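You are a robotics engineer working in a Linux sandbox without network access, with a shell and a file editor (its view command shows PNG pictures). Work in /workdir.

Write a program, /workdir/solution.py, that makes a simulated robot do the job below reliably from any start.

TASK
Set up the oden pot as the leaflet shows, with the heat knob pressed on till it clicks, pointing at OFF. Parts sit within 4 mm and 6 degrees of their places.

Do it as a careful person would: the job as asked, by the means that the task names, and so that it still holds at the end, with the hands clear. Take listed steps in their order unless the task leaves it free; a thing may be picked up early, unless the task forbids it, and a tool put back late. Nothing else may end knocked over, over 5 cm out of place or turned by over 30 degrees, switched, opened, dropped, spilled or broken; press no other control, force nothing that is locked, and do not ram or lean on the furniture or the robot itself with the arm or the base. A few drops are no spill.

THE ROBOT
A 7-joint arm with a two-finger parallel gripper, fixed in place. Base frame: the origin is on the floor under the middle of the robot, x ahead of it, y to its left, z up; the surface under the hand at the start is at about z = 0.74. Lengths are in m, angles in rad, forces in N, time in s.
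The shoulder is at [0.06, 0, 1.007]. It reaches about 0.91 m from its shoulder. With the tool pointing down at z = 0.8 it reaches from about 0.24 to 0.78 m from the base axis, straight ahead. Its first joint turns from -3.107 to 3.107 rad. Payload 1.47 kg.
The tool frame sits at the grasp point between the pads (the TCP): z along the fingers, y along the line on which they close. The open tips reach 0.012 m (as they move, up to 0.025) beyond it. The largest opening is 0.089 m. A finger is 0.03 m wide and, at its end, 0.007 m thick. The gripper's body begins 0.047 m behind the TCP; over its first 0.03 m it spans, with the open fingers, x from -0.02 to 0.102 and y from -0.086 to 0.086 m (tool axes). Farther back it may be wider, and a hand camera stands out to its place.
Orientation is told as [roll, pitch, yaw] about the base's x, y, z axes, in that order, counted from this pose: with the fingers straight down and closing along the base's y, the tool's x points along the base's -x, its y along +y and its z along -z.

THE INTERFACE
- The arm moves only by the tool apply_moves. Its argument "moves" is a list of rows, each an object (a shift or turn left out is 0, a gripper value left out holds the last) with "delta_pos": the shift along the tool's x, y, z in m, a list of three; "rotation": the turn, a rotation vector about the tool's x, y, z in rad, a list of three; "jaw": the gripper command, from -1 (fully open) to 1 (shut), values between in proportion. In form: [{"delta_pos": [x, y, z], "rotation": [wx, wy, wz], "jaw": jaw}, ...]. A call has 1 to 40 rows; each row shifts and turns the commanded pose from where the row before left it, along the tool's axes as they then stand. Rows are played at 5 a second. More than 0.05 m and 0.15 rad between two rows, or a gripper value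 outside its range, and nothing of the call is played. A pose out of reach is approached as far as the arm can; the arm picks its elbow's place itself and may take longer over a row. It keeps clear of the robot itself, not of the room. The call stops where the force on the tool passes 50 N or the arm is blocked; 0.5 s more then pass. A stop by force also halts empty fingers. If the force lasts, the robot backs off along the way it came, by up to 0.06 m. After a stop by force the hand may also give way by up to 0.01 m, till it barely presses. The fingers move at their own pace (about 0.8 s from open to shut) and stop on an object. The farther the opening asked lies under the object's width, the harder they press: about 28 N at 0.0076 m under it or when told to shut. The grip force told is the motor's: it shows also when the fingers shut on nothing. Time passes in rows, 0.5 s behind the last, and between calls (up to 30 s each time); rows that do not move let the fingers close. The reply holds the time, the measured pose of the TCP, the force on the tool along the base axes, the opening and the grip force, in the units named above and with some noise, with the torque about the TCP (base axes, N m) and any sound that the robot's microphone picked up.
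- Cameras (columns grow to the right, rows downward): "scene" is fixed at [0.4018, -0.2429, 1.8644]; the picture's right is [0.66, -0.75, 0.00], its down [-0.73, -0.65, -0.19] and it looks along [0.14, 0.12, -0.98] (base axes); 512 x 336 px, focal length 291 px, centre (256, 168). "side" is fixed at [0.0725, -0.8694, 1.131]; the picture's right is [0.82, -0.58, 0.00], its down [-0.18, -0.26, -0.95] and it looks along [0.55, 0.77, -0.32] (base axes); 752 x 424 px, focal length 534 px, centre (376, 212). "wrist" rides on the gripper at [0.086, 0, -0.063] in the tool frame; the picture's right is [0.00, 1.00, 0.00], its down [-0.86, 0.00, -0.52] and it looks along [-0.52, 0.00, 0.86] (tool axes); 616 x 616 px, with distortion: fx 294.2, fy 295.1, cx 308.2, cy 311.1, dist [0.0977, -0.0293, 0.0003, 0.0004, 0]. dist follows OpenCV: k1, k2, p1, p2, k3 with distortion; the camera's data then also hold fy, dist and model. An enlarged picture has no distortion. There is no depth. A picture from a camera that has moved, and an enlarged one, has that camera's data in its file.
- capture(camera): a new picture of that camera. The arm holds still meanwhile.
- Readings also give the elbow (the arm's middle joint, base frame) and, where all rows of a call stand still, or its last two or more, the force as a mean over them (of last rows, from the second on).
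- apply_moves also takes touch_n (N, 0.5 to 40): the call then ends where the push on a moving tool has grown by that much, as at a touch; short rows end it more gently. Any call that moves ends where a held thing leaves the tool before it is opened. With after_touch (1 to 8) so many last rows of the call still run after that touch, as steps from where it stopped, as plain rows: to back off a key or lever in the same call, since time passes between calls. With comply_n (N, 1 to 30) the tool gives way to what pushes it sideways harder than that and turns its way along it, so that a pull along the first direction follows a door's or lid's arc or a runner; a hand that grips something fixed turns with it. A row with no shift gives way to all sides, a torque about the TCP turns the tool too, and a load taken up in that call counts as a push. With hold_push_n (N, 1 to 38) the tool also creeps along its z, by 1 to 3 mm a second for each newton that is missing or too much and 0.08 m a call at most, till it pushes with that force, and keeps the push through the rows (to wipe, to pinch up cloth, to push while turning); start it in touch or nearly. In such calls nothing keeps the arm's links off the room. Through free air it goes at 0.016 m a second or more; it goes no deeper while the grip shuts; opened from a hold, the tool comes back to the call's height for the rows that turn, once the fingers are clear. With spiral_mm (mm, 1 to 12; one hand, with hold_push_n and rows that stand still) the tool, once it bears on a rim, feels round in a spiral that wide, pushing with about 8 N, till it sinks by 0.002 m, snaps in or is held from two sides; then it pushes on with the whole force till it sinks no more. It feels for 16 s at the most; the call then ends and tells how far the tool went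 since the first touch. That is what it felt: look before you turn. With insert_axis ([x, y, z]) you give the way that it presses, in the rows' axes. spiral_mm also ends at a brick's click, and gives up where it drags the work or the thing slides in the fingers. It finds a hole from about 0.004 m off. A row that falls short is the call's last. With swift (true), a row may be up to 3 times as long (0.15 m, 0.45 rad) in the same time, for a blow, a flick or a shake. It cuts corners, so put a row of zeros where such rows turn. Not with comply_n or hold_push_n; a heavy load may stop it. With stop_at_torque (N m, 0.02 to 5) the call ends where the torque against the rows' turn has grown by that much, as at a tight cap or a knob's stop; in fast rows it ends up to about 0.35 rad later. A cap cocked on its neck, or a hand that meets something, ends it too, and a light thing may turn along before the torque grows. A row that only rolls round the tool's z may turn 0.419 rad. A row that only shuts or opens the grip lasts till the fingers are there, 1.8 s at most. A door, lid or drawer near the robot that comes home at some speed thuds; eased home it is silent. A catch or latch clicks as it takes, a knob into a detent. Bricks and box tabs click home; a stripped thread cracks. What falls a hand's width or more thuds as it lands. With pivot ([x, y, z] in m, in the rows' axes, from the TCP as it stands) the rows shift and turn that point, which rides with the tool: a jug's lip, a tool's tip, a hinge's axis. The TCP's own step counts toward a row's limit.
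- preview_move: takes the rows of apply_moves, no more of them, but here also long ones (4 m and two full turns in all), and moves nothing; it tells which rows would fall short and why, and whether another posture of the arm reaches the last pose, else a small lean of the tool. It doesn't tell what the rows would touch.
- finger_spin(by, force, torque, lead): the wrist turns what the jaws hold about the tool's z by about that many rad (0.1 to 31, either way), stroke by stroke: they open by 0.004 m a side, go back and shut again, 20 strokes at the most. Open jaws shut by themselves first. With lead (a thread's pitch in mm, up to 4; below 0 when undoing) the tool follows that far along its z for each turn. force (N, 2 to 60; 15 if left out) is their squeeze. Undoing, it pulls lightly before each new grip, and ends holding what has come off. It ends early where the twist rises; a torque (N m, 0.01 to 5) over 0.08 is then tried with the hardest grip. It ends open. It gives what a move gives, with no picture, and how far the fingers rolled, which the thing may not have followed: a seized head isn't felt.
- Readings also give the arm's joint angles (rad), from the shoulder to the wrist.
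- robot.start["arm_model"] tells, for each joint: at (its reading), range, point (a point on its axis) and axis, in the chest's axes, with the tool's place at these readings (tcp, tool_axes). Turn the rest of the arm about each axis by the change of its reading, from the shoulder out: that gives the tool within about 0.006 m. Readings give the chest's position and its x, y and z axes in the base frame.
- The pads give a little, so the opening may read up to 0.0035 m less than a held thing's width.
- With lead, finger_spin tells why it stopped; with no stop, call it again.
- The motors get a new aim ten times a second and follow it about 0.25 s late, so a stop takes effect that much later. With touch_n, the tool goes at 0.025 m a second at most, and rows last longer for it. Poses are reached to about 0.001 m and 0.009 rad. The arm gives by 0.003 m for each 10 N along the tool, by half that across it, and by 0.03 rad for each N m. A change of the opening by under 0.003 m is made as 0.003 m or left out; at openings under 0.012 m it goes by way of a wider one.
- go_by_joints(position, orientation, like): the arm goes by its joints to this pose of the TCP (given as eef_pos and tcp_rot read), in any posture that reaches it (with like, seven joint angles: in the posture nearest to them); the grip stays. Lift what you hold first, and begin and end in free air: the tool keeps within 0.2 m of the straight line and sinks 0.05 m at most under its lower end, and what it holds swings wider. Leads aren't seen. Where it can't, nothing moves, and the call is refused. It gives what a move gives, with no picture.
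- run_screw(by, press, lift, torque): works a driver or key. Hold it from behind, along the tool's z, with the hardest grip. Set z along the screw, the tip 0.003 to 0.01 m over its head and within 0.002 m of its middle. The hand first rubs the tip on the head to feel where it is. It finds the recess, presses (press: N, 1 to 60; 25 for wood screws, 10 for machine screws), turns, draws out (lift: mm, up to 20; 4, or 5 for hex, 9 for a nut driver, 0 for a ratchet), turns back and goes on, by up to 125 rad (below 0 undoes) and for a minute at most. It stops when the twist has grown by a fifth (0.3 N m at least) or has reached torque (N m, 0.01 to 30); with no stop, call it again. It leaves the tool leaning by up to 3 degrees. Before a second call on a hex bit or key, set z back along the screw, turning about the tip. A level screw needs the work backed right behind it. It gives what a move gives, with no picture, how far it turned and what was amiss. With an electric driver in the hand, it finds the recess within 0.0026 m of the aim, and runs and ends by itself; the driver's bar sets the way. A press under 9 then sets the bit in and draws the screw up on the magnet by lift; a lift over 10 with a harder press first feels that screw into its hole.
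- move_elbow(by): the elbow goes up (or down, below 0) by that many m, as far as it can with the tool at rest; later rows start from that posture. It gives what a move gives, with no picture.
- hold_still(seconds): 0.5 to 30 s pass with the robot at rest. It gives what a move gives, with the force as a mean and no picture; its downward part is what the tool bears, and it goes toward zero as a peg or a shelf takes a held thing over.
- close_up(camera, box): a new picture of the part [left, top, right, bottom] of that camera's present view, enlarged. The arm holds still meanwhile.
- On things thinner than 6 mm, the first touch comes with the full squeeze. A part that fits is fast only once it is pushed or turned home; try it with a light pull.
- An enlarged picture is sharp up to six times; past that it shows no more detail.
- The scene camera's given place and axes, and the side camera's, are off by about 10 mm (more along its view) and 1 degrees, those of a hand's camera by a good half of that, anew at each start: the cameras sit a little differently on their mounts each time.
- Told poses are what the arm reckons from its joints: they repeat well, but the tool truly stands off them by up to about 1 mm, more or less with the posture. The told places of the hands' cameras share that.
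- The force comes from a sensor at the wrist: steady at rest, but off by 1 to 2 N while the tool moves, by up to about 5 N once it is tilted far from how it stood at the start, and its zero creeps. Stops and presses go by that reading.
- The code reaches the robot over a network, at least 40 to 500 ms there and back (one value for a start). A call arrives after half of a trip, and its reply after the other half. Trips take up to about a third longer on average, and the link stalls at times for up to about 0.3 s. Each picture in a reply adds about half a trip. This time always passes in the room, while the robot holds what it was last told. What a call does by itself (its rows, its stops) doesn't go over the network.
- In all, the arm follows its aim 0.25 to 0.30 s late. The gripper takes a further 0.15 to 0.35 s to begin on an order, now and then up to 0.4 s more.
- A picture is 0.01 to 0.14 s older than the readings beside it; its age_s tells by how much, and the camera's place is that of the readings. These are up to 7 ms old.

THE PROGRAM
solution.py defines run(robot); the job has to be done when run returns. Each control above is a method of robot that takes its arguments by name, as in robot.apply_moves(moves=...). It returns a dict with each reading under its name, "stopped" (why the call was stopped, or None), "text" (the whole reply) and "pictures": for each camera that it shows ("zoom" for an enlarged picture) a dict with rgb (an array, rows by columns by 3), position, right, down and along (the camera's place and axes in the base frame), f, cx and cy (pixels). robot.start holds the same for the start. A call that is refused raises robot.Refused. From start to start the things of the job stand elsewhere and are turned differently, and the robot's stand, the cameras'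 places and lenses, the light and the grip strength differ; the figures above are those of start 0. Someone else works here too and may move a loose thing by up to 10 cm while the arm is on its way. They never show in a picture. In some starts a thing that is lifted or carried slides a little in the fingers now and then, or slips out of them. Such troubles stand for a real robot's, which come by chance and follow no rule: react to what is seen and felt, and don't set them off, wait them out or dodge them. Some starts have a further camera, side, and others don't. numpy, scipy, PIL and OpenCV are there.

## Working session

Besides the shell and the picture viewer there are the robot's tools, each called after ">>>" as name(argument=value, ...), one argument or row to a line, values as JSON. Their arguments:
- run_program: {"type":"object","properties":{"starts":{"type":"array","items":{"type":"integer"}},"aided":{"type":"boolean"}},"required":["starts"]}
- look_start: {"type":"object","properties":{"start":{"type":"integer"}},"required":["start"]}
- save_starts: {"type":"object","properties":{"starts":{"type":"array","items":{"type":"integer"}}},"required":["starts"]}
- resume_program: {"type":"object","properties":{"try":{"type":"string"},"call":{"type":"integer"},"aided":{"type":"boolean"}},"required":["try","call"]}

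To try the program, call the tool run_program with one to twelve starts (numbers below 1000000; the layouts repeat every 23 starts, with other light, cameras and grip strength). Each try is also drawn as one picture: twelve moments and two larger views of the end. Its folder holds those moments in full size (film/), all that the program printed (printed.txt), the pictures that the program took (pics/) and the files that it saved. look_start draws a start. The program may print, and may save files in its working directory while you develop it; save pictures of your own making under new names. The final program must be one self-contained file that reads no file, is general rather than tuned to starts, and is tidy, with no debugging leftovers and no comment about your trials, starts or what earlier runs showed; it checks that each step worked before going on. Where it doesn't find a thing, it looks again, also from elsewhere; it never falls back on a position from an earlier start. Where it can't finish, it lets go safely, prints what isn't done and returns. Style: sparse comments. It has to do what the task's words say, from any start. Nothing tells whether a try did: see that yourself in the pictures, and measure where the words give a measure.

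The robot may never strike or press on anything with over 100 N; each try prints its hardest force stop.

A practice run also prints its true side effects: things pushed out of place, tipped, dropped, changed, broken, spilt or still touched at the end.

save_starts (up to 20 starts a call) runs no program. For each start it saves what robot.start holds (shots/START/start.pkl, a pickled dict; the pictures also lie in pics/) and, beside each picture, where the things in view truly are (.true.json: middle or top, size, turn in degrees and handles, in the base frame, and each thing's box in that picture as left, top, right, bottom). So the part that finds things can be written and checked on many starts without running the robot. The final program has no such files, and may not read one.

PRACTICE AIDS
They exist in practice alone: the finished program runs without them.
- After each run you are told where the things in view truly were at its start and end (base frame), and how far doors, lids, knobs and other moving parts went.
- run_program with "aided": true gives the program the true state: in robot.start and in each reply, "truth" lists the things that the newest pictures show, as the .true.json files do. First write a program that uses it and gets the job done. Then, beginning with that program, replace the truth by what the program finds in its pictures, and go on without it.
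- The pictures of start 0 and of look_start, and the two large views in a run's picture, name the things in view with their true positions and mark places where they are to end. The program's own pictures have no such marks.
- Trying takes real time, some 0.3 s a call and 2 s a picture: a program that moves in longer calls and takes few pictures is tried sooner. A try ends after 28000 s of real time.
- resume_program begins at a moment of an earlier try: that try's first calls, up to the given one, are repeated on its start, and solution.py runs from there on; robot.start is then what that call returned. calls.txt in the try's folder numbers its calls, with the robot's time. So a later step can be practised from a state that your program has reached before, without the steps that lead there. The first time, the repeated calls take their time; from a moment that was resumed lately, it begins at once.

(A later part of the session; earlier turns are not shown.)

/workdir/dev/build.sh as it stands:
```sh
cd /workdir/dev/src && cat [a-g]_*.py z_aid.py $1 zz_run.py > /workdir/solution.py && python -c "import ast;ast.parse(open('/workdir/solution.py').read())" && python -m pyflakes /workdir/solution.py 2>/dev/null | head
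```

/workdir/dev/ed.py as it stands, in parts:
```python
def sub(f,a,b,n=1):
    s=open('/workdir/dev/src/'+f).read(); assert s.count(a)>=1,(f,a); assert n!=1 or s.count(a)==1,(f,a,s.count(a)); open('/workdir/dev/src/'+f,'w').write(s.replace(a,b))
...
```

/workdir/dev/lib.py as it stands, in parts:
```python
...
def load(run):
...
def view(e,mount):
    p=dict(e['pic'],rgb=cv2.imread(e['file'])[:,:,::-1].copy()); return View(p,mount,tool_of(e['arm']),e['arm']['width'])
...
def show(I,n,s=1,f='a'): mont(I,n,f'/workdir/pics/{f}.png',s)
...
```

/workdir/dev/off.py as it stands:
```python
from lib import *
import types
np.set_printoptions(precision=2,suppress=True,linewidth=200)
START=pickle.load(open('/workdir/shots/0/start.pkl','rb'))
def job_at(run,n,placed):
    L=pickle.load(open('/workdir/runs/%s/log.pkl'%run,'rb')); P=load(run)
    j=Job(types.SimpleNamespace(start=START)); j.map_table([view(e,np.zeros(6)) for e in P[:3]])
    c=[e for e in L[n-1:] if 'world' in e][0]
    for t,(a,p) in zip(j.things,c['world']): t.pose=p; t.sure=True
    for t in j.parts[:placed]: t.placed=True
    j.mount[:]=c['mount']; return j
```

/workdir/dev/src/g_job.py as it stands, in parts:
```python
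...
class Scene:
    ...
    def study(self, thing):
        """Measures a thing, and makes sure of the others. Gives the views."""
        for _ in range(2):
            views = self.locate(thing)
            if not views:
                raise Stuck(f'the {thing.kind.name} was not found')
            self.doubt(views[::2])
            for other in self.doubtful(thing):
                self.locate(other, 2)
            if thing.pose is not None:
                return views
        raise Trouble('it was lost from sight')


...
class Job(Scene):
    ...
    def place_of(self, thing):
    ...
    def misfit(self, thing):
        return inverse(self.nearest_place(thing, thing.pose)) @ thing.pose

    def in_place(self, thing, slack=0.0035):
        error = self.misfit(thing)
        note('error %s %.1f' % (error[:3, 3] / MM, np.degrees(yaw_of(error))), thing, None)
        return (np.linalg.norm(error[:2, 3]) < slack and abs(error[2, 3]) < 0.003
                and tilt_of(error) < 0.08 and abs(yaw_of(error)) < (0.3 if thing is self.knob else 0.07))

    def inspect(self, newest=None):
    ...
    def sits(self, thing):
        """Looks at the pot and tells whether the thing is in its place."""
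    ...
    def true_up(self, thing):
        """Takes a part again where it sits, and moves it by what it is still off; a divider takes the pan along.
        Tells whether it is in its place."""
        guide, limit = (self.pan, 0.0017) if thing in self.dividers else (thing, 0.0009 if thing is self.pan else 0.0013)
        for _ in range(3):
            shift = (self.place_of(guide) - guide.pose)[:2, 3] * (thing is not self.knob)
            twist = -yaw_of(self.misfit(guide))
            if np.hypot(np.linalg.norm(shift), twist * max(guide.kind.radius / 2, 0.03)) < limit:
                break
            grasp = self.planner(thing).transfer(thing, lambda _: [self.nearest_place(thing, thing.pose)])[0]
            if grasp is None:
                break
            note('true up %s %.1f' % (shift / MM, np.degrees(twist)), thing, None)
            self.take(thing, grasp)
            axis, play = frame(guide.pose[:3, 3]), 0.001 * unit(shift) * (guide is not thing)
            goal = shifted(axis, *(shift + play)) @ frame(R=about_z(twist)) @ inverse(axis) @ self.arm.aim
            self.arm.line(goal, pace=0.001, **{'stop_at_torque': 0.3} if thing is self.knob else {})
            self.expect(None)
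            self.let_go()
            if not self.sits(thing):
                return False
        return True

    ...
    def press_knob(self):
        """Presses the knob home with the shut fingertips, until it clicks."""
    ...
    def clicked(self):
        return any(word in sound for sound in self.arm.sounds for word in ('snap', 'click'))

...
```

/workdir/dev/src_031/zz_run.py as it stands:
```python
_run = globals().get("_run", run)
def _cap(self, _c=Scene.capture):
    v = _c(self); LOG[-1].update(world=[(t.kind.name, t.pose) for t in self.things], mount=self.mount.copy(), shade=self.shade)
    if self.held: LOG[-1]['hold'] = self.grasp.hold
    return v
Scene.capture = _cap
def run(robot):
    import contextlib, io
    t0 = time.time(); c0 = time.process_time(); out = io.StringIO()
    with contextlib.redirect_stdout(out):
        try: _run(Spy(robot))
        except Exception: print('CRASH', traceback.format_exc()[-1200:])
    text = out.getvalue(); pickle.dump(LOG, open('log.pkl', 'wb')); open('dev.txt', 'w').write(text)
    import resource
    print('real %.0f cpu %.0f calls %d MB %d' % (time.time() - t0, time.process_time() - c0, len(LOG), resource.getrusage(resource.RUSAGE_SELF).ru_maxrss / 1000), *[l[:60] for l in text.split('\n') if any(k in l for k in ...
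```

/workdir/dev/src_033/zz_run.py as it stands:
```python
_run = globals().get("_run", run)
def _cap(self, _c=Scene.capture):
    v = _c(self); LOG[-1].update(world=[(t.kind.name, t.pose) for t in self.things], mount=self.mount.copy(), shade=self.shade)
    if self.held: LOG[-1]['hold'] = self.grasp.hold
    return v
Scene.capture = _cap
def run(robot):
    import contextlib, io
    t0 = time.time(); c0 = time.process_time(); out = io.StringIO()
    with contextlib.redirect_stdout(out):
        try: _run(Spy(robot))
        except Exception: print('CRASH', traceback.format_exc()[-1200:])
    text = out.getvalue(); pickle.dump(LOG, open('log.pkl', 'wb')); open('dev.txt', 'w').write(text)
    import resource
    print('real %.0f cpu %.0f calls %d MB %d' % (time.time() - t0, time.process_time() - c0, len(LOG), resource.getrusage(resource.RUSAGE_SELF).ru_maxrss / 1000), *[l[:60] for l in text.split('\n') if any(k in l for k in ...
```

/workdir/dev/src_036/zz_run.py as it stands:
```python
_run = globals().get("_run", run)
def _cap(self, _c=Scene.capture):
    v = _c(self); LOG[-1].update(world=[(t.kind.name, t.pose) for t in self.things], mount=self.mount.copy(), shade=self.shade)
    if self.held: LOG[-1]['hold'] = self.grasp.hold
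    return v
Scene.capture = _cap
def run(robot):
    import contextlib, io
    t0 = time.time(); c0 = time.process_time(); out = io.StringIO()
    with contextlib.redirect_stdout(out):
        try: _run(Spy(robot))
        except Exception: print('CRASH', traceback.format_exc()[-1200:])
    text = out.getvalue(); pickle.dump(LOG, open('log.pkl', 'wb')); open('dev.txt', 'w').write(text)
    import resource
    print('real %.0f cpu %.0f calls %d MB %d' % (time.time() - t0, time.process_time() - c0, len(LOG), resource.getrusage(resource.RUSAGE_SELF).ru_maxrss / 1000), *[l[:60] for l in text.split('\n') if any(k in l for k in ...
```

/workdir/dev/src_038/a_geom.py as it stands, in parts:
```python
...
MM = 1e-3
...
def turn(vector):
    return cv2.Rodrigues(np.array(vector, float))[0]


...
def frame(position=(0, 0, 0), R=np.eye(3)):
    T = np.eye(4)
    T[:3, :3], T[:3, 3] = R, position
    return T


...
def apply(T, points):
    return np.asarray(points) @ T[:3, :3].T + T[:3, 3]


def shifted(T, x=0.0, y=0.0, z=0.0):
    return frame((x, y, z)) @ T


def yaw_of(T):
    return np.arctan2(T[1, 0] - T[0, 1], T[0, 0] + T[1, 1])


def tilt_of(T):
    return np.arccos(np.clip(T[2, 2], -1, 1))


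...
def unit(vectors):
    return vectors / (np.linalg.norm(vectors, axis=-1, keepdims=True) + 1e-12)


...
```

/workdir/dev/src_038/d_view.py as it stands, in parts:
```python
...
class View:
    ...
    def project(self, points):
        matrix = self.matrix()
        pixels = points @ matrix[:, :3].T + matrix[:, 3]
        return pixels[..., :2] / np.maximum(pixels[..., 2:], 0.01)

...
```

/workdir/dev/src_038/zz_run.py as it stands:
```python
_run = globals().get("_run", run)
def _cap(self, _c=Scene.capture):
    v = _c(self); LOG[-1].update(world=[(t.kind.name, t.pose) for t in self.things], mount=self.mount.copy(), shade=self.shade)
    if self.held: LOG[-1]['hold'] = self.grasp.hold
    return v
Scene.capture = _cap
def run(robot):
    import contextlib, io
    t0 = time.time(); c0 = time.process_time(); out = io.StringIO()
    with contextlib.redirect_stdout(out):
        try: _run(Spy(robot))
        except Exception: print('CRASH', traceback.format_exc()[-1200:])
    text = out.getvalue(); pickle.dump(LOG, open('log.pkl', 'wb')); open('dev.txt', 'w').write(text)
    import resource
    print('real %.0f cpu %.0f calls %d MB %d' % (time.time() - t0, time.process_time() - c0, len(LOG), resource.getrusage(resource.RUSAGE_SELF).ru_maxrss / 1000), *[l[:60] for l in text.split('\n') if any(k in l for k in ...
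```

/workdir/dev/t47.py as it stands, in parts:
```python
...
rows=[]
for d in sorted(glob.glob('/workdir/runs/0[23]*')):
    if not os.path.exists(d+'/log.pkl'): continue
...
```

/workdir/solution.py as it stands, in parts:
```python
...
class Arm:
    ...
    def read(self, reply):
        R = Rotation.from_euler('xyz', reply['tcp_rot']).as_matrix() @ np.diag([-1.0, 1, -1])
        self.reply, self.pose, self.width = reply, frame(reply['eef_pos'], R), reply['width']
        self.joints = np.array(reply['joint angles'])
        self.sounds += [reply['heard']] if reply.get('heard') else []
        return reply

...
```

```bash
cd /workdir/dev; cat > e1.py <<'E'
from ed import *
sub('g_job.py','''        for _ in range(2):
            if self.true_up(self.knob) and abs(yaw_of(self.misfit(self.knob))) < 0.06 and not self.clicked():
                self.press_knob()
                if not self.sits(self.knob):
                    return False
        return self.clicked() and abs(yaw_of(self.misfit(self.knob))) < 0.07
''','''        """Turns the knob to OFF while it is still loose, and presses it on. Tells whether it is fast."""
        for _ in range(2):
            if not self.clicked() and self.true_up(self.knob) and abs(yaw_of(self.misfit(self.knob))) < 0.06:
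                self.press_knob()
                if not self.sits(self.knob):
                    return False
        return self.clicked() and self.in_place(self.knob)
''')
sub('g_job.py','''        return (np.linalg.norm(error[:2, 3]) < slack and abs(error[2, 3]) < 0.003
                and tilt_of(error) < 0.08 and abs(yaw_of(error)) < (0.3 if thing is self.knob else 0.07))
''','''        twist = 0.07 if thing is not self.knob else 0.09 if self.clicked() else 0.3
        return np.linalg.norm(error[:2, 3]) < slack and abs(error[2, 3]) < 0.003 and tilt_of(error) < 0.08 and abs(yaw_of(error)) < twist
''')
sub('g_job.py','''        for _ in range(3):
            shift = (self.place_of(guide) - guide.pose)[:2, 3] * (thing is not self.knob)
''','''        shift, play = np.zeros(2), 0.001 * (guide is not thing)
        for _ in range(3):
            before, shift = shift, (self.place_of(guide) - guide.pose)[:2, 3] * (thing is not self.knob)
''')
sub('g_job.py','''twist * max(guide.kind.radius / 2, 0.03)) < limit:''','''twist * max(guide.kind.radius / 2, 0.04)) < limit:''')
sub('g_job.py','''            axis, play = frame(guide.pose[:3, 3]), 0.001 * unit(shift) * (guide is not thing)
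            goal = shifted(axis, *(shift + play)) @''','''            axis, play = frame(guide.pose[:3, 3]), play + 0.0006 * (np.linalg.norm(shift - before) < 0.0005)
            goal = shifted(axis, *(shift + play * unit(shift))) @''')
E
python e1.py; cat > t54.py <<'E'
from off import *
seen={}
for d in sorted(glob.glob('/workdir/runs/0[23]*'),reverse=True):
    run=os.path.basename(d); k=int(run.split('start')[1])%23
    if k in seen: continue
    try: P=load(run); c=[e for e in P if 'world' in e and np.any(e['mount']) and e['world'][1][1] is not None][0]
    except Exception: continue
    T=c['world'][1][1]@frame(R=turn([0,np.arctan2(138,265),0]))
    best=None
    for e in P:
        if e['call']!='capture': continue
        v=view(e,c['mount']) if e['i']<3 else None
        if v is None: break
        u=v.project(apply(T,np.array([[0,-200,5],[0,0,5],[0,-200,150],[0,0,150]])*MM)); m=min(u.min(),616-u.max())
        if best is None or m>best[0]: best=(m,v)
    a,b=np.meshgrid(np.arange(20,-212,-.6),np.arange(170,0,-.6)); X=np.dstack([0*a,a,b])*MM
    u=best[1].project(apply(T,X)).astype(np.float32); img=cv2.remap(best[1].rgb,u[...,0],u[...,1],cv2.INTER_CUBIC)[:,:,::-1].copy()
    cv2.putText(img,str(k),(5,20),0,.7,(0,0,255),2); seen[k]=img
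print(sorted(seen)); show([seen[k] for k in sorted(seen)],6,0.8)
E
rm -f ../pics/a.png; python t54.py
```

```text
[0, 1, 2, 3, 4, 5, 6, 7, 8, 9, 10, 11, 12, 13, 14, 15, 16, 17, 18, 19, 20, 21, 22]
```

View /workdir/pics/a.png

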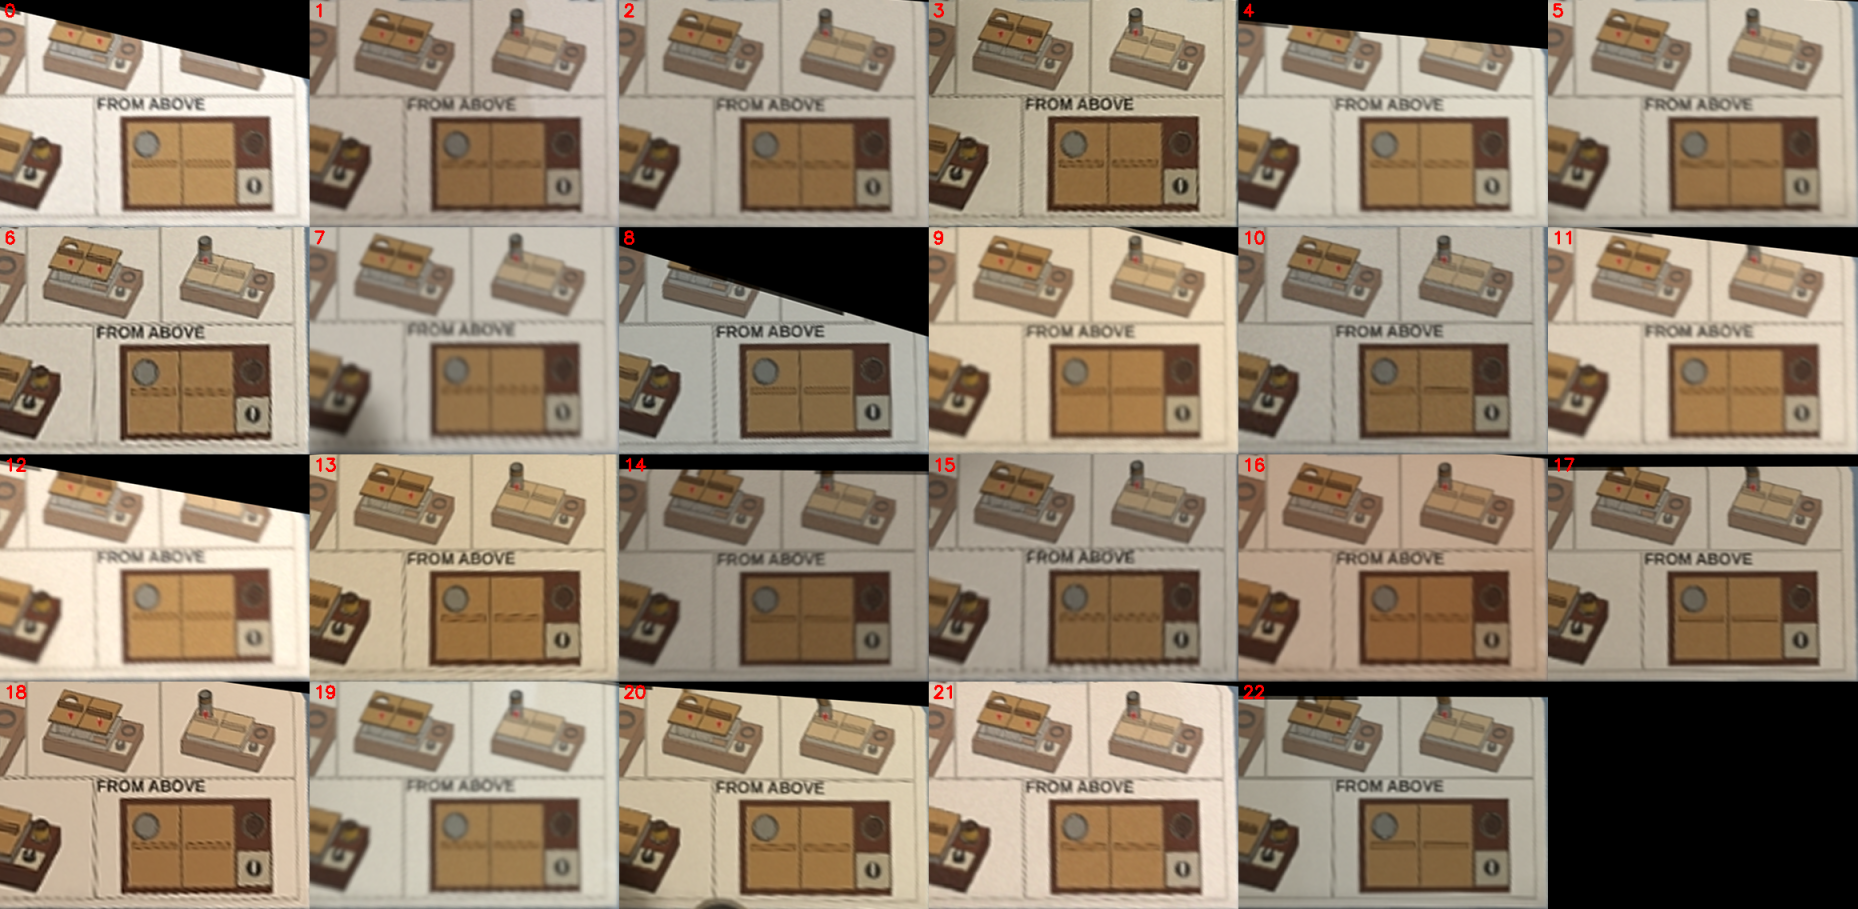

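```bash
cd /workdir/dev; sh build.sh; cp -r src src_039; python -c "import ast;ast.parse(open('/workdir/solution.py').read())"; df -h /workdir | tail -1
```

```text
/dev/vda        252G  6.9G   75G   9% /
```

>>> run_program(
  starts=[283,290,291,292,293,294,295,296,297,298,299,300],
  aided=true,
)

```text
start 283: the program ran to its end; ended at 613 s after 429 calls; force stops 0; side effects: none; picture: runs/039_start283/film.png
truly, at the start (base frame, m): oden heater middle [0.505, 0.008, 0.781], turned 80.0 degrees; inner pan middle [0.425, 0.366, 0.775], turned 83.0 degrees; long divider middle [0.72, 0.316, 0.778], turned -56.0 degrees; short divider middle [0.66, 0.275, 0.778], turned -56.0 degrees; short divider middle [0.69, 0.295, 0.778], turned -56.0 degrees; tofu basket middle [0.351, -0.225, 0.768], turned 88.0 degrees; pierced lid middle [0.506, -0.282, 0.758], turned 3.0 degrees; plain lid middle [0.662, -0.301, 0.758], turned -10.0 degrees; sake warmer middle [0.693, -0.09, 0.802], turned -144.0 degrees; mustard pot middle [0.78, -0.489, 0.767], turned 35.0 degrees; heat knob middle [0.511, -0.518, 0.75], turned 175.0 degrees
truly, at the end (base frame, m): oden heater middle [0.505, 0.008, 0.781], turned 80.0 degrees; inner pan middle [0.501, -0.021, 0.799], turned 80.0 degrees; long divider middle [0.501, -0.021, 0.796], turned 80.0 degrees; short divider middle [0.494, -0.056, 0.796], turned -10.0 degrees; short divider middle [0.507, 0.015, 0.796], turned -10.0 degrees; tofu basket middle [0.552, 0.043, 0.796], turned -100.0 degrees; pierced lid middle [0.492, -0.076, 0.847], turned 80.0 degrees; plain lid middle [0.511, 0.034, 0.847], turned 80.0 degrees; sake warmer middle [0.45, -0.086, 0.83], turned -142.0 degrees;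 mustard pot middle [0.485, 0.134, 0.837], turned 112.0 degrees; heat knob middle [0.57, 0.118, 0.821], turned 80.0 degrees; leaflet middle [0.859, -0.025, 0.873], turned -88.0 degrees
real 675 cpu 65 calls 429 MB 447

start 290: the program ran to its end; ended at 602 s after 422 calls; force stops 0; side effects: none; picture: runs/039_start290/film.png
truly, at the start (base frame, m): oden heater middle [0.467, 0.07, 0.781], turned -178.0 degrees; inner pan middle [0.413, 0.362, 0.775], turned 112.0 degrees; long divider middle [0.655, 0.315, 0.778], turned -98.0 degrees; short divider middle [0.584, 0.326, 0.778], turned -98.0 degrees; short divider middle [0.619, 0.32, 0.778], turned -98.0 degrees; tofu basket middle [0.448, -0.344, 0.768], turned 117.0 degrees; pierced lid middle [0.444, -0.17, 0.758], turned 69.0 degrees; plain lid middle [0.731, -0.194, 0.758], turned -90.0 degrees; sake warmer middle [0.75, 0.218, 0.802], turned -98.0 degrees; mustard pot middle [0.69, -0.37, 0.767], turned 140.0 degrees; heat knob middle [0.561, -0.326, 0.75], turned 57.0 degrees
truly, at the end (base frame, m): oden heater middle [0.467, 0.07, 0.781], turned -178.0 degrees; inner pan middle [0.498, 0.071, 0.799], turned 2.0 degrees; long divider middle [0.499, 0.071, 0.796], turned -178.0 degrees; short divider middle [0.535, 0.072, 0.796], turned -88.0 degrees; short divider middle [0.462, 0.069, 0.796], turned -88.0 degrees; tofu basket middle [0.424, 0.108, 0.796], turned -178.0 degrees; pierced lid middle [0.554, 0.074, 0.847], turned -178.0 degrees; plain lid middle [0.442, 0.069, 0.847], turned 2.0 degrees; sake warmer middle [0.572, 0.035, 0.83], turned -102.0 degrees; mustard pot middle [0.349, 0.025, 0.837], turned 157.0 degrees; heat knob middle [0.347, 0.112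, 0.821], turned -178.0 degrees; divider stand middle [0.617, 0.321, 0.752], turned -98.0 degrees
real 664 cpu 60 calls 422 MB 422

start 291: the program ran to its end; ended at 682 s after 436 calls; force stops 0; side effects: none; picture: runs/039_start291/film.png
truly, at the start (base frame, m): oden heater middle [0.459, 0.102, 0.781], turned 161.0 degrees; inner pan middle [0.383, 0.415, 0.775], turned -68.0 degrees; long divider middle [0.627, 0.417, 0.778], turned -92.0 degrees; short divider middle [0.555, 0.419, 0.778], turned -92.0 degrees; short divider middle [0.591, 0.418, 0.778], turned -92.0 degrees; tofu basket middle [0.669, -0.372, 0.768], turned 164.0 degrees; pierced lid middle [0.456, -0.166, 0.758], turned 38.0 degrees; plain lid middle [0.67, -0.209, 0.758], turned 2.0 degrees; sake warmer middle [0.798, -0.167, 0.802], turned 72.0 degrees; mustard pot middle [0.758, -0.385, 0.767], turned 1.0 degrees; heat knob middle [0.482, -0.332, 0.75], turned -165.0 degrees; divider stand middle [0.589, 0.418, 0.752], turned -92.0 degrees
truly, at the end (base frame, m): oden heater middle [0.459, 0.102, 0.781], turned 161.0 degrees; inner pan middle [0.489, 0.091, 0.799], turned 161.0 degrees; long divider middle [0.489, 0.091, 0.796], turned 161.0 degrees; short divider middle [0.523, 0.079, 0.796], turned -109.0 degrees; short divider middle [0.455, 0.103, 0.796], turned -108.0 degrees; tofu basket middle [0.433, 0.153, 0.796], turned 161.0 degrees; pierced lid middle [0.542, 0.073, 0.847], turned 161.0 degrees; plain lid middle [0.437, 0.11, 0.847], turned -19.0 degrees; sake warmer middle [0.545, 0.031, 0.83], turned 100.0 degrees; mustard pot middle [0.333, 0.102, 0.837], turned -175.0 degrees; heat knob middle [0.362, 0.184, 0.821], turned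 162.0 degrees
real 679 cpu 58 calls 436 MB 411

start 292: the program ran to its end; ended at 663 s after 468 calls; force stops 0; side effects: none; picture: runs/039_start292/film.png
truly, at the start (base frame, m): oden heater middle [0.487, -0.079, 0.781], turned 20.0 degrees; inner pan middle [0.465, 0.318, 0.775], turned -175.0 degrees; long divider middle [0.766, 0.186, 0.778], turned -83.0 degrees; short divider middle [0.695, 0.177, 0.778], turned -83.0 degrees; short divider middle [0.731, 0.181, 0.778], turned -83.0 degrees; tofu basket middle [0.452, -0.464, 0.768], turned 55.0 degrees; pierced lid middle [0.412, -0.33, 0.758], turned -91.0 degrees; plain lid middle [0.652, -0.347, 0.758], turned 88.0 degrees; sake warmer middle [0.715, -0.226, 0.802], turned 167.0 degrees; mustard pot middle [0.802, -0.349, 0.767], turned 56.0 degrees; heat knob middle [0.556, -0.446, 0.75], turned -148.0 degrees
truly, at the end (base frame, m): oden heater middle [0.487, -0.079, 0.781], turned 20.0 degrees; inner pan middle [0.459, -0.089, 0.799], turned -160.0 degrees; long divider middle [0.459, -0.09, 0.796], turned -160.0 degrees; short divider middle [0.425, -0.102, 0.796], turned 110.0 degrees; short divider middle [0.493, -0.077, 0.796], turned 110.0 degrees; tofu basket middle [0.54, -0.102, 0.796], turned -160.0 degrees; pierced lid middle [0.407, -0.109, 0.847], turned 20.0 degrees; plain lid middle [0.511, -0.07, 0.847], turned -160.0 degrees; sake warmer middle [0.378, -0.079, 0.83], turned 179.0 degrees; mustard pot middle [0.586, 0.001, 0.837], turned 110.0 degrees; heat knob middle [0.615, -0.081, 0.821], turned 20.0 degrees
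real 705 cpu 63 calls 468 MB 373

start 293: the program ran to its end; ended at 785 s after 484 calls; force stops 0; side effects: none; picture: runs/039_start293/film.png
truly, at the start (base frame, m): oden heater middle [0.539, 0.024, 0.781], turned -170.0 degrees; inner pan middle [0.407, 0.355, 0.775], turned 79.0 degrees; long divider middle [0.725, 0.29, 0.778], turned -75.0 degrees; short divider middle [0.656, 0.271, 0.778], turned -75.0 degrees; short divider middle [0.691, 0.28, 0.778], turned -75.0 degrees; tofu basket middle [0.678, -0.506, 0.768], turned -157.0 degrees; pierced lid middle [0.341, -0.259, 0.758], turned 96.0 degrees; plain lid middle [0.656, -0.281, 0.758], turned 9.0 degrees; sake warmer middle [0.709, -0.141, 0.802], turned -81.0 degrees; mustard pot middle [0.509, -0.429, 0.767], turned 141.0 degrees; heat knob middle [0.327, -0.384, 0.75], turned 75.0 degrees
truly, at the end (base frame, m): oden heater middle [0.539, 0.024, 0.781], turned -170.0 degrees; inner pan middle [0.571, 0.031, 0.799], turned 11.0 degrees; long divider middle [0.572, 0.032, 0.796], turned -170.0 degrees; short divider middle [0.607, 0.038, 0.796], turned 100.0 degrees; short divider middle [0.536, 0.025, 0.796], turned 100.0 degrees; tofu basket middle [0.493, 0.056, 0.796], turned -170.0 degrees; pierced lid middle [0.627, 0.04, 0.847], turned -169.0 degrees; plain lid middle [0.516, 0.02, 0.847], turned 10.0 degrees; sake warmer middle [0.651, 0.005, 0.83], turned -68.0 degrees; mustard pot middle [0.431, -0.038, 0.837], turned -161.0 degrees; heat knob middle [0.414, 0.047, 0.821], turned -170.0 degrees
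real 752 cpu 63 calls 484 MB 373; 438/109 sake warmer: TROUBLE it has been moved

start 294: the program ran to its end; ended at 631 s after 468 calls; force stops 0; side effects: none; picture: runs/039_start294/film.png
truly, at the start (base frame, m): oden heater middle [0.521, -0.135, 0.781], turned -89.0 degrees; inner pan middle [0.381, 0.222, 0.775], turned -137.0 degrees; long divider middle [0.755, 0.028, 0.778], turned -108.0 degrees; short divider middle [0.686, 0.051, 0.778], turned -108.0 degrees; short divider middle [0.72, 0.04, 0.778], turned -108.0 degrees; tofu basket middle [0.564, -0.647, 0.768], turned 52.0 degrees; pierced lid middle [0.39, -0.418, 0.758], turned 39.0 degrees; plain lid middle [0.78, -0.437, 0.758], turned -78.0 degrees; sake warmer middle [0.695, -0.2, 0.802], turned 127.0 degrees; mustard pot middle [0.648, -0.576, 0.767], turned -176.0 degrees; heat knob middle [0.531, -0.494, 0.75], turned 17.0 degrees
truly, at the end (base frame, m): oden heater middle [0.521, -0.135, 0.781], turned -89.0 degrees; inner pan middle [0.521, -0.103, 0.799], turned 91.0 degrees; long divider middle [0.52, -0.104, 0.796], turned 91.0 degrees; short divider middle [0.52, -0.068, 0.796], turned -180.0 degrees; short divider middle [0.52, -0.14, 0.796], turned -179.0 degrees; tofu basket middle [0.482, -0.177, 0.796], turned 90.0 degrees; pierced lid middle [0.521, -0.048, 0.847], turned -90.0 degrees; plain lid middle [0.522, -0.159, 0.847], turned -89.0 degrees; sake warmer middle [0.559, -0.031, 0.83], turned 152.0 degrees; mustard pot middle [0.564, -0.254, 0.837], turned 180.0 degrees; heat knob middle [0.477, -0.254, 0.821], turned -89.0 degrees; divider stand middle [0.718, 0.04, 0.752], turned -108.0 degrees
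real 682 cpu 64 calls 468 MB 371

start 295: the program ran to its end; ended at 724 s after 476 calls; force stops 0; side effects: none; picture: runs/039_start295/film.png
truly, at the start (base frame, m): oden heater middle [0.422, 0.094, 0.781], turned -140.0 degrees; inner pan middle [0.416, 0.428, 0.775], turned -126.0 degrees; long divider middle [0.743, 0.23, 0.778], turned -111.0 degrees; short divider middle [0.675, 0.256, 0.778], turned -111.0 degrees; short divider middle [0.709, 0.243, 0.778], turned -111.0 degrees; tofu basket middle [0.678, -0.044, 0.768], turned 157.0 degrees; pierced lid middle [0.438, -0.264, 0.758], turned -42.0 degrees; plain lid middle [0.636, -0.213, 0.758], turned 10.0 degrees; sake warmer middle [0.683, 0.067, 0.802], turned -161.0 degrees; mustard pot middle [0.757, -0.37, 0.767], turned -97.0 degrees; heat knob middle [0.624, -0.369, 0.75], turned 20.0 degrees
truly, at the end (base frame, m): oden heater middle [0.422, 0.094, 0.781], turned -140.0 degrees; inner pan middle [0.447, 0.113, 0.799], turned -140.0 degrees; long divider middle [0.447, 0.113, 0.796], turned -140.0 degrees; short divider middle [0.475, 0.136, 0.796], turned 129.0 degrees; short divider middle [0.419, 0.09, 0.796], turned 130.0 degrees; tofu basket middle [0.365, 0.097, 0.796], turned -140.0 degrees; pierced lid middle [0.49, 0.148, 0.847], turned -141.0 degrees; plain lid middle [0.404, 0.078, 0.847], turned 40.0 degrees; sake warmer middle [0.528, 0.128, 0.83], turned -151.0 degrees; mustard pot middle [0.357, -0.015, 0.837], turned 163.0 degrees; heat knob middle [0.302, 0.053, 0.821], turned -142.0 degrees
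real 739 cpu 62 calls 476 MB 372

start 296: the program ran to its end; ended at 633 s after 446 calls; force stops 0; side effects: none; picture: runs/039_start296/film.png
truly, at the start (base frame, m): oden heater middle [0.482, -0.109, 0.781], turned -92.0 degrees; inner pan middle [0.351, 0.195, 0.775], turned -96.0 degrees; long divider middle [0.66, 0.205, 0.778], turned -125.0 degrees; short divider middle [0.602, 0.247, 0.778], turned -125.0 degrees; short divider middle [0.631, 0.226, 0.778], turned -125.0 degrees; tofu basket middle [0.558, -0.5, 0.768], turned -59.0 degrees; pierced lid middle [0.403, -0.402, 0.758], turned -2.0 degrees; plain lid middle [0.702, -0.388, 0.758], turned -95.0 degrees; sake warmer middle [0.757, -0.146, 0.802], turned 67.0 degrees; mustard pot middle [0.665, -0.542, 0.767], turned 109.0 degrees; heat knob middle [0.357, -0.544, 0.75], turned -22.0 degrees
truly, at the end (base frame, m): oden heater middle [0.482, -0.109, 0.781], turned -92.0 degrees; inner pan middle [0.483, -0.078, 0.799], turned 88.0 degrees; long divider middle [0.483, -0.078, 0.796], turned 88.0 degrees; short divider middle [0.484, -0.042, 0.796], turned 178.0 degrees; short divider middle [0.482, -0.114, 0.796], turned 178.0 degrees; tofu basket middle [0.441, -0.15, 0.796], turned -92.0 degrees; pierced lid middle [0.485, -0.023, 0.847], turned -92.0 degrees; plain lid middle [0.481, -0.134, 0.847], turned -92.0 degrees; sake warmer middle [0.526, -0.007, 0.83], turned 82.0 degrees; mustard pot middle [0.519, -0.23, 0.837], turned 77.0 degrees; heat knob middle [0.433, -0.227, 0.821], turned -92.0 degrees
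real 682 cpu 68 calls 446 MB 401; 317/81 plain lid: TROUBLE the fingers did not close on it as

start 297: the program ran to its end; ended at 597 s after 444 calls; force stops 0; side effects: none; picture: runs/039_start297/film.png
truly, at the start (base frame, m): oden heater middle [0.512, -0.111, 0.781], turned -87.0 degrees; inner pan middle [0.5, 0.187, 0.775], turned -88.0 degrees; long divider middle [0.734, 0.14, 0.778], turned -116.0 degrees; short divider middle [0.669, 0.172, 0.778], turned -116.0 degrees; short divider middle [0.702, 0.156, 0.778], turned -116.0 degrees; tofu basket middle [0.687, -0.558, 0.768], turned 131.0 degrees; pierced lid middle [0.396, -0.4, 0.758], turned -64.0 degrees; plain lid middle [0.62, -0.408, 0.758], turned 0.0 degrees; sake warmer middle [0.736, -0.158, 0.802], turned -24.0 degrees; mustard pot middle [0.741, -0.47, 0.767], turned -150.0 degrees; heat knob middle [0.5, -0.56, 0.75], turned -115.0 degrees
truly, at the end (base frame, m): oden heater middle [0.512, -0.111, 0.781], turned -87.0 degrees; inner pan middle [0.511, -0.08, 0.799], turned 93.0 degrees; long divider middle [0.511, -0.08, 0.796], turned 94.0 degrees; short divider middle [0.509, -0.044, 0.796], turned -177.0 degrees; short divider middle [0.513, -0.116, 0.796], turned -177.0 degrees; tofu basket middle [0.475, -0.155, 0.796], turned 94.0 degrees; pierced lid middle [0.508, -0.024, 0.847], turned -87.0 degrees; plain lid middle [0.514, -0.135, 0.847], turned -87.0 degrees; sake warmer middle [0.547, -0.005, 0.83], turned -22.0 degrees; mustard pot middle [0.561, -0.228, 0.837], turned -179.0 degrees; heat knob middle [0.474, -0.232, 0.821], turned -87.0 degrees
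real 608 cpu 58 calls 444 MB 373

start 298: the program ran to its end; ended at 871 s after 475 calls; force stops 0; side effects: none; picture: runs/039_start298/film.png
truly, at the start (base frame, m): oden heater middle [0.517, -0.071, 0.781], turned 84.0 degrees; inner pan middle [0.404, 0.228, 0.775], turned -6.0 degrees; long divider middle [0.678, 0.221, 0.778], turned -88.0 degrees; short divider middle [0.606, 0.218, 0.778], turned -88.0 degrees; short divider middle [0.642, 0.219, 0.778], turned -88.0 degrees; tofu basket middle [0.601, -0.506, 0.768], turned 57.0 degrees; pierced lid middle [0.524, -0.342, 0.758], turned 9.0 degrees; plain lid middle [0.735, -0.31, 0.758], turned 84.0 degrees; sake warmer middle [0.718, -0.057, 0.802], turned 148.0 degrees; mustard pot middle [0.745, -0.501, 0.767], turned -86.0 degrees; heat knob middle [0.471, -0.471, 0.75], turned 154.0 degrees
truly, at the end (base frame, m): oden heater middle [0.517, -0.071, 0.781], turned 84.0 degrees; inner pan middle [0.516, -0.102, 0.799], turned -96.0 degrees; long divider middle [0.516, -0.103, 0.796], turned 84.0 degrees; short divider middle [0.513, -0.138, 0.796], turned 174.0 degrees; short divider middle [0.519, -0.067, 0.796], turned 174.0 degrees; tofu basket middle [0.562, -0.035, 0.796], turned -96.0 degrees; pierced lid middle [0.509, -0.158, 0.847], turned 84.0 degrees; plain lid middle [0.521, -0.047, 0.847], turned 84.0 degrees; sake warmer middle [0.469, -0.171, 0.83], turned 133.0 degrees; mustard pot middle [0.488, 0.052, 0.837], turned -3.0 degrees; heat knob middle [0.574, 0.043, 0.821], turned 84.0 degrees
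real 790 cpu 61 calls 475 MB 373

start 299: the program ran to its end; ended at 565 s after 369 calls; force stops 0; side effects: none; picture: runs/039_start299/film.png
truly, at the start (base frame, m): oden heater middle [0.483, -0.029, 0.781], turned 85.0 degrees; inner pan middle [0.429, 0.282, 0.775], turned -74.0 degrees; long divider middle [0.676, 0.324, 0.778], turned -76.0 degrees; short divider middle [0.606, 0.308, 0.778], turned -76.0 degrees; short divider middle [0.641, 0.316, 0.778], turned -76.0 degrees; tofu basket middle [0.607, -0.497, 0.768], turned -110.0 degrees; pierced lid middle [0.447, -0.307, 0.758], turned 62.0 degrees; plain lid middle [0.667, -0.28, 0.758], turned 180.0 degrees; sake warmer middle [0.726, 0.077, 0.802], turned 61.0 degrees; mustard pot middle [0.718, -0.477, 0.767], turned 167.0 degrees; heat knob middle [0.412, -0.455, 0.75], turned -60.0 degrees
truly, at the end (base frame, m): oden heater middle [0.483, -0.029, 0.781], turned 85.0 degrees; inner pan middle [0.482, -0.059, 0.799], turned 84.0 degrees; long divider middle [0.482, -0.06, 0.796], turned 84.0 degrees; short divider middle [0.479, -0.095, 0.796], turned 174.0 degrees; short divider middle [0.486, -0.023, 0.796], turned 174.0 degrees; tofu basket middle [0.528, 0.009, 0.796], turned 84.0 degrees; pierced lid middle [0.475, -0.115, 0.847], turned 84.0 degrees; plain lid middle [0.486, -0.005, 0.847], turned -96.0 degrees; sake warmer middle [0.436, -0.128, 0.83], turned 38.0 degrees; mustard pot middle [0.452, 0.093, 0.837], turned -65.0 degrees; heat knob middle [0.539, 0.085, 0.821], turned 84.0 degrees
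real 603 cpu 55 calls 369 MB 373

start 300: the program ran to its end; ended at 667 s after 483 calls; force stops 0; side effects: none; picture: runs/039_start300/film.png
truly, at the start (base frame, m): oden heater middle [0.477, -0.058, 0.781], turned -171.0 degrees; inner pan middle [0.448, 0.254, 0.775], turned 148.0 degrees; long divider middle [0.704, 0.202, 0.778], turned -95.0 degrees; short divider middle [0.632, 0.209, 0.778], turned -95.0 degrees; short divider middle [0.668, 0.206, 0.778], turned -95.0 degrees; tofu basket middle [0.405, -0.477, 0.768], turned -35.0 degrees; pierced lid middle [0.393, -0.317, 0.758], turned 11.0 degrees; plain lid middle [0.667, -0.342, 0.758], turned -21.0 degrees; sake warmer middle [0.695, -0.109, 0.802], turned 95.0 degrees; mustard pot middle [0.693, -0.572, 0.767], turned 155.0 degrees; heat knob middle [0.614, -0.555, 0.75], turned 86.0 degrees; divider stand middle [0.666, 0.206, 0.752], turned -95.0 degrees
truly, at the end (base frame, m): oden heater middle [0.477, -0.058, 0.781], turned -171.0 degrees; inner pan middle [0.508, -0.053, 0.799], turned -171.0 degrees; long divider middle [0.508, -0.053, 0.796], turned -171.0 degrees; short divider middle [0.544, -0.046, 0.796], turned 99.0 degrees; short divider middle [0.472, -0.059, 0.796], turned 99.0 degrees; tofu basket middle [0.431, -0.024, 0.796], turned 9.0 degrees; pierced lid middle [0.563, -0.044, 0.847], turned -171.0 degrees; plain lid middle [0.452, -0.061, 0.847], turned 9.0 degrees; sake warmer middle [0.586, -0.081, 0.83], turned 102.0 degrees; mustard pot middle [0.367, -0.118, 0.837], turned 158.0 degrees; heat knob middle [0.353, -0.032, 0.821], turned -171.0 degrees
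real 710 cpu 62 calls 483 MB 422; 47/17 heat knob: TROUBLE it has been moved
```

```bash
cd /workdir/dev; python chk.py 039 | cut -c1-140 | grep -vE "true up|fetch"; grep -B8 -A8 TROUBLE ../runs/039_start296/dev.txt | cut -c1-170
```

```text
039_start283 OK worst (2.9, 'pierced lid') (0.0, 'tofu basket') snap maxF 21
     38/14 heat knob: find s2.27 q0.77 err [ 0.8 1.2 -0.4] y-4.5 t0/0 <<<
     242/70 short divider: measure free s1.52 q0.71 moved [ 0.1 -0.2 -1.6] err [ 0.4 -0.3 -0.5] y-0.1 t0/0
039_start290 OK worst (1.3, 'heat knob') (0.0, 'tofu basket') snap maxF 37
     196/53 short divider: check free 0.82 s0.00 q0.78 moved [-1. 7.1 -1.5] err [-1. 7.4 -0.5] y0.1 t0/0 <<<
     209/59 short divider: measure free s2.55 q0.88 moved [ 0.8 -7.4 0. ] err [-0.3 -0.1 -0.5] y0.1 t0/0
039_start291 OK worst (1.9, 'plain lid') (1.0, 'short divider') snap maxF 25
     105/30 inner pan: lean 0.0 s0.00 q0.00 moved [0. 0. 0.] err [-0.2 -0.1 5.7] y0.0 t0/2 <<<
     223/56 short divider: spiral [0.28 0.91 1.05] 
039_start292 OK worst (2.3, 'sake warmer') (0.0, 'tofu basket') snap maxF 30
     275/72 short divider: measure free s1.69 q0.77 moved [-0.1 0.5 -0.4] err [0.1 0.4 0.9] y0.3 t0/0
039_start293 OK worst (3.6, 'sake warmer') (1.0, 'pierced lid') snap maxF 32
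      !! 64 apply_moves None stopped in row 5: it sank and bears again, or is held from two sides; the commanded pose is now the measured on
     64/20 heat knob: spiral [-0.43 -0.45 0.45] it sank and bears again, or is h
     422/105 oden heater: pot s0.00 q0.80 moved [ 1.2 -0.6 0. ] err [ 3.5 -0.2 0. ] y0.6 t0/0 <<<
     438/109 sake warmer: TROUBLE it has been moved
     453/115 sake warmer: measure free s2.45 q0.77 moved [ 1.8 -0. 2.1] err [1.2 0.7 2.1] y0.0 t0/0
039_start294 OK worst (1.6, 'pierced lid') (1.0, 'tofu basket') snap maxF 36
     223/62 short divider: check free 0.47 s0.00 q0.58 moved [ 2.6 -0.1 -0.9] err [ 3.7 0.1 -0.5] y0.6 t0/0 <<<
039_start295 OK worst (2.8, 'sake warmer') (2.0, 'heat knob') snap maxF 16
039_start296 OK worst (1.2, 'pierced lid') (0.0, 'tofu basket') snap maxF 31
     317/81 plain lid: TROUBLE the fingers did not close on it as they should
     322/83 plain lid: measure s-0.16 q0.24 moved [-12.9 31.1 -0. ] err [ 21.9 -57.2 -0. ] y89.9 t0/0 <<<
     334/89 plain lid: measure free s-1.63 q0.09 moved [-43.2 21.6 17.5] err [ -4.7 -67.6 17.2] y0.9 t12/0 <<<
     344/92 plain lid: find fallen s3.97 q0.90 err [-0.2 0.4 0. ] y-0.1 t0/0
      !! 432 apply_moves None stopped in row 5: it sank and bears again, or is held from two sides; the commanded pose is now the measured o
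     432/110 mustard pot: spiral [-0.98 0.41 2.09] it sank and bears again, or is h
039_start297 OK worst (1.4, 'plain lid') (1.0, 'tofu basket') snap maxF 22
     99/28 inner pan: lean 0.0 s0.00 q0.00 moved [0. 0. 0.] err [-1.1 1.2 8.3] y-0.0 t0/2 <<<
039_start298 OK worst (3.0, 'short divider') (0.0, 'tofu basket') snap maxF 32
     464/110 pierced lid: refit s0.00 q0.85 moved [ 0.2 -1.7 0. ] err [ 0.2 -3.4 0. ] y0.1 t0/0 <<<
039_start299 OK worst (2.7, 'short divider') (1.0, 'tofu basket') snap maxF 21
039_start300 OK worst (1.8, 'tofu basket') (0.0, 'tofu basket') snap maxF 34
     47/17 heat knob: confirm s0.00 q0.00 moved [-0. 0. 0.] err [-63.4 -53.4 -0.4] y-0.6 t0/0 <<<
     47/17 heat knob: TROUBLE it has been moved
      !! 263 apply_moves None stopped in row 5: it sank and bears again, or is held from two sides; the commanded pose is now the measured o
     263/62 short divider: spiral [ 0.09 -1.33 1.95] it sank and bears again, or is h
300/77 tofu basket: refit s0.00 q0.83 moved [-0.2  1.2 -0. ] err [-0.3  1.   0. ] y-0.4 t0/0
300/77 tofu basket: error [ 0.05  0.03 -0.  ] -0.3
301/78 pierced lid: check free 0.85 s0.00 q0.85 moved [ 0.2 -0.2 -0.7] err [-0.   0.2  0. ] y-0.3 t0/0
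301/78 pierced lid: error [0.39 0.24 0.  ] -0.2
306/80 plain lid: measure s2.94 q0.96 moved [-0.  -0.7  0. ] err [-0.8 -0.2  0. ] y0.4 t0/0
306/80 plain lid: error [246.04 229.65 -89.  ] -2.5
306/80 plain lid: final [ 0.    0.    1.57 17.   12.   35.    0.    0.    0.  ] [ 0.75 -0.54  0.79 -0.27 -0.13 -1.11] -> [ 0.44 -0.29  0.87 -0.29 -0.08 -1.31]
311/81 plain lid: confirm s0.00 q0.93 moved [ 0.6 -0.2  0. ] err [-0.2 -0.3  0. ] y0.4 t0/0
317/81 plain lid: TROUBLE the fingers did not close on it as they should
322/83 plain lid: measure s-0.16 q0.24 moved [-12.9  31.1  -0. ] err [ 21.9 -57.2  -0. ] y89.9 t0/0 <<<
334/89 plain lid: measure free s-1.63 q0.09 moved [-43.2  21.6  17.5] err [ -4.7 -67.6  17.2] y0.9 t12/0 <<<
344/92 plain lid: find s3.97 q0.90 err [-0.2  0.4  0. ] y-0.1 t0/0
344/92 plain lid: find fallen s3.97 q0.90 err [-0.2  0.4  0. ] y-0.1 t0/0
348/94 plain lid: measure s2.91 q0.94 moved [ 0.1 -0.7  0. ] err [-0.1 -0.3  0. ] y-0.2 t0/0
348/94 plain lid: error [-159.46 -192.15  -89.  ] -4.1
348/94 plain lid: final [ 0.    0.    1.57 17.   12.   35.    0.    0.    0.  ] [ 0.68 -0.46  0.78  0.    0.   -1.22] -> [ 0.44 -0.31  0.87 -0.   -0.   -1.3 ]
354/95 plain lid: confirm s0.00 q0.92 moved [-0.1  0.3  0.1] err [-0.2  0.   0.1] y-0.1 t0/0
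```

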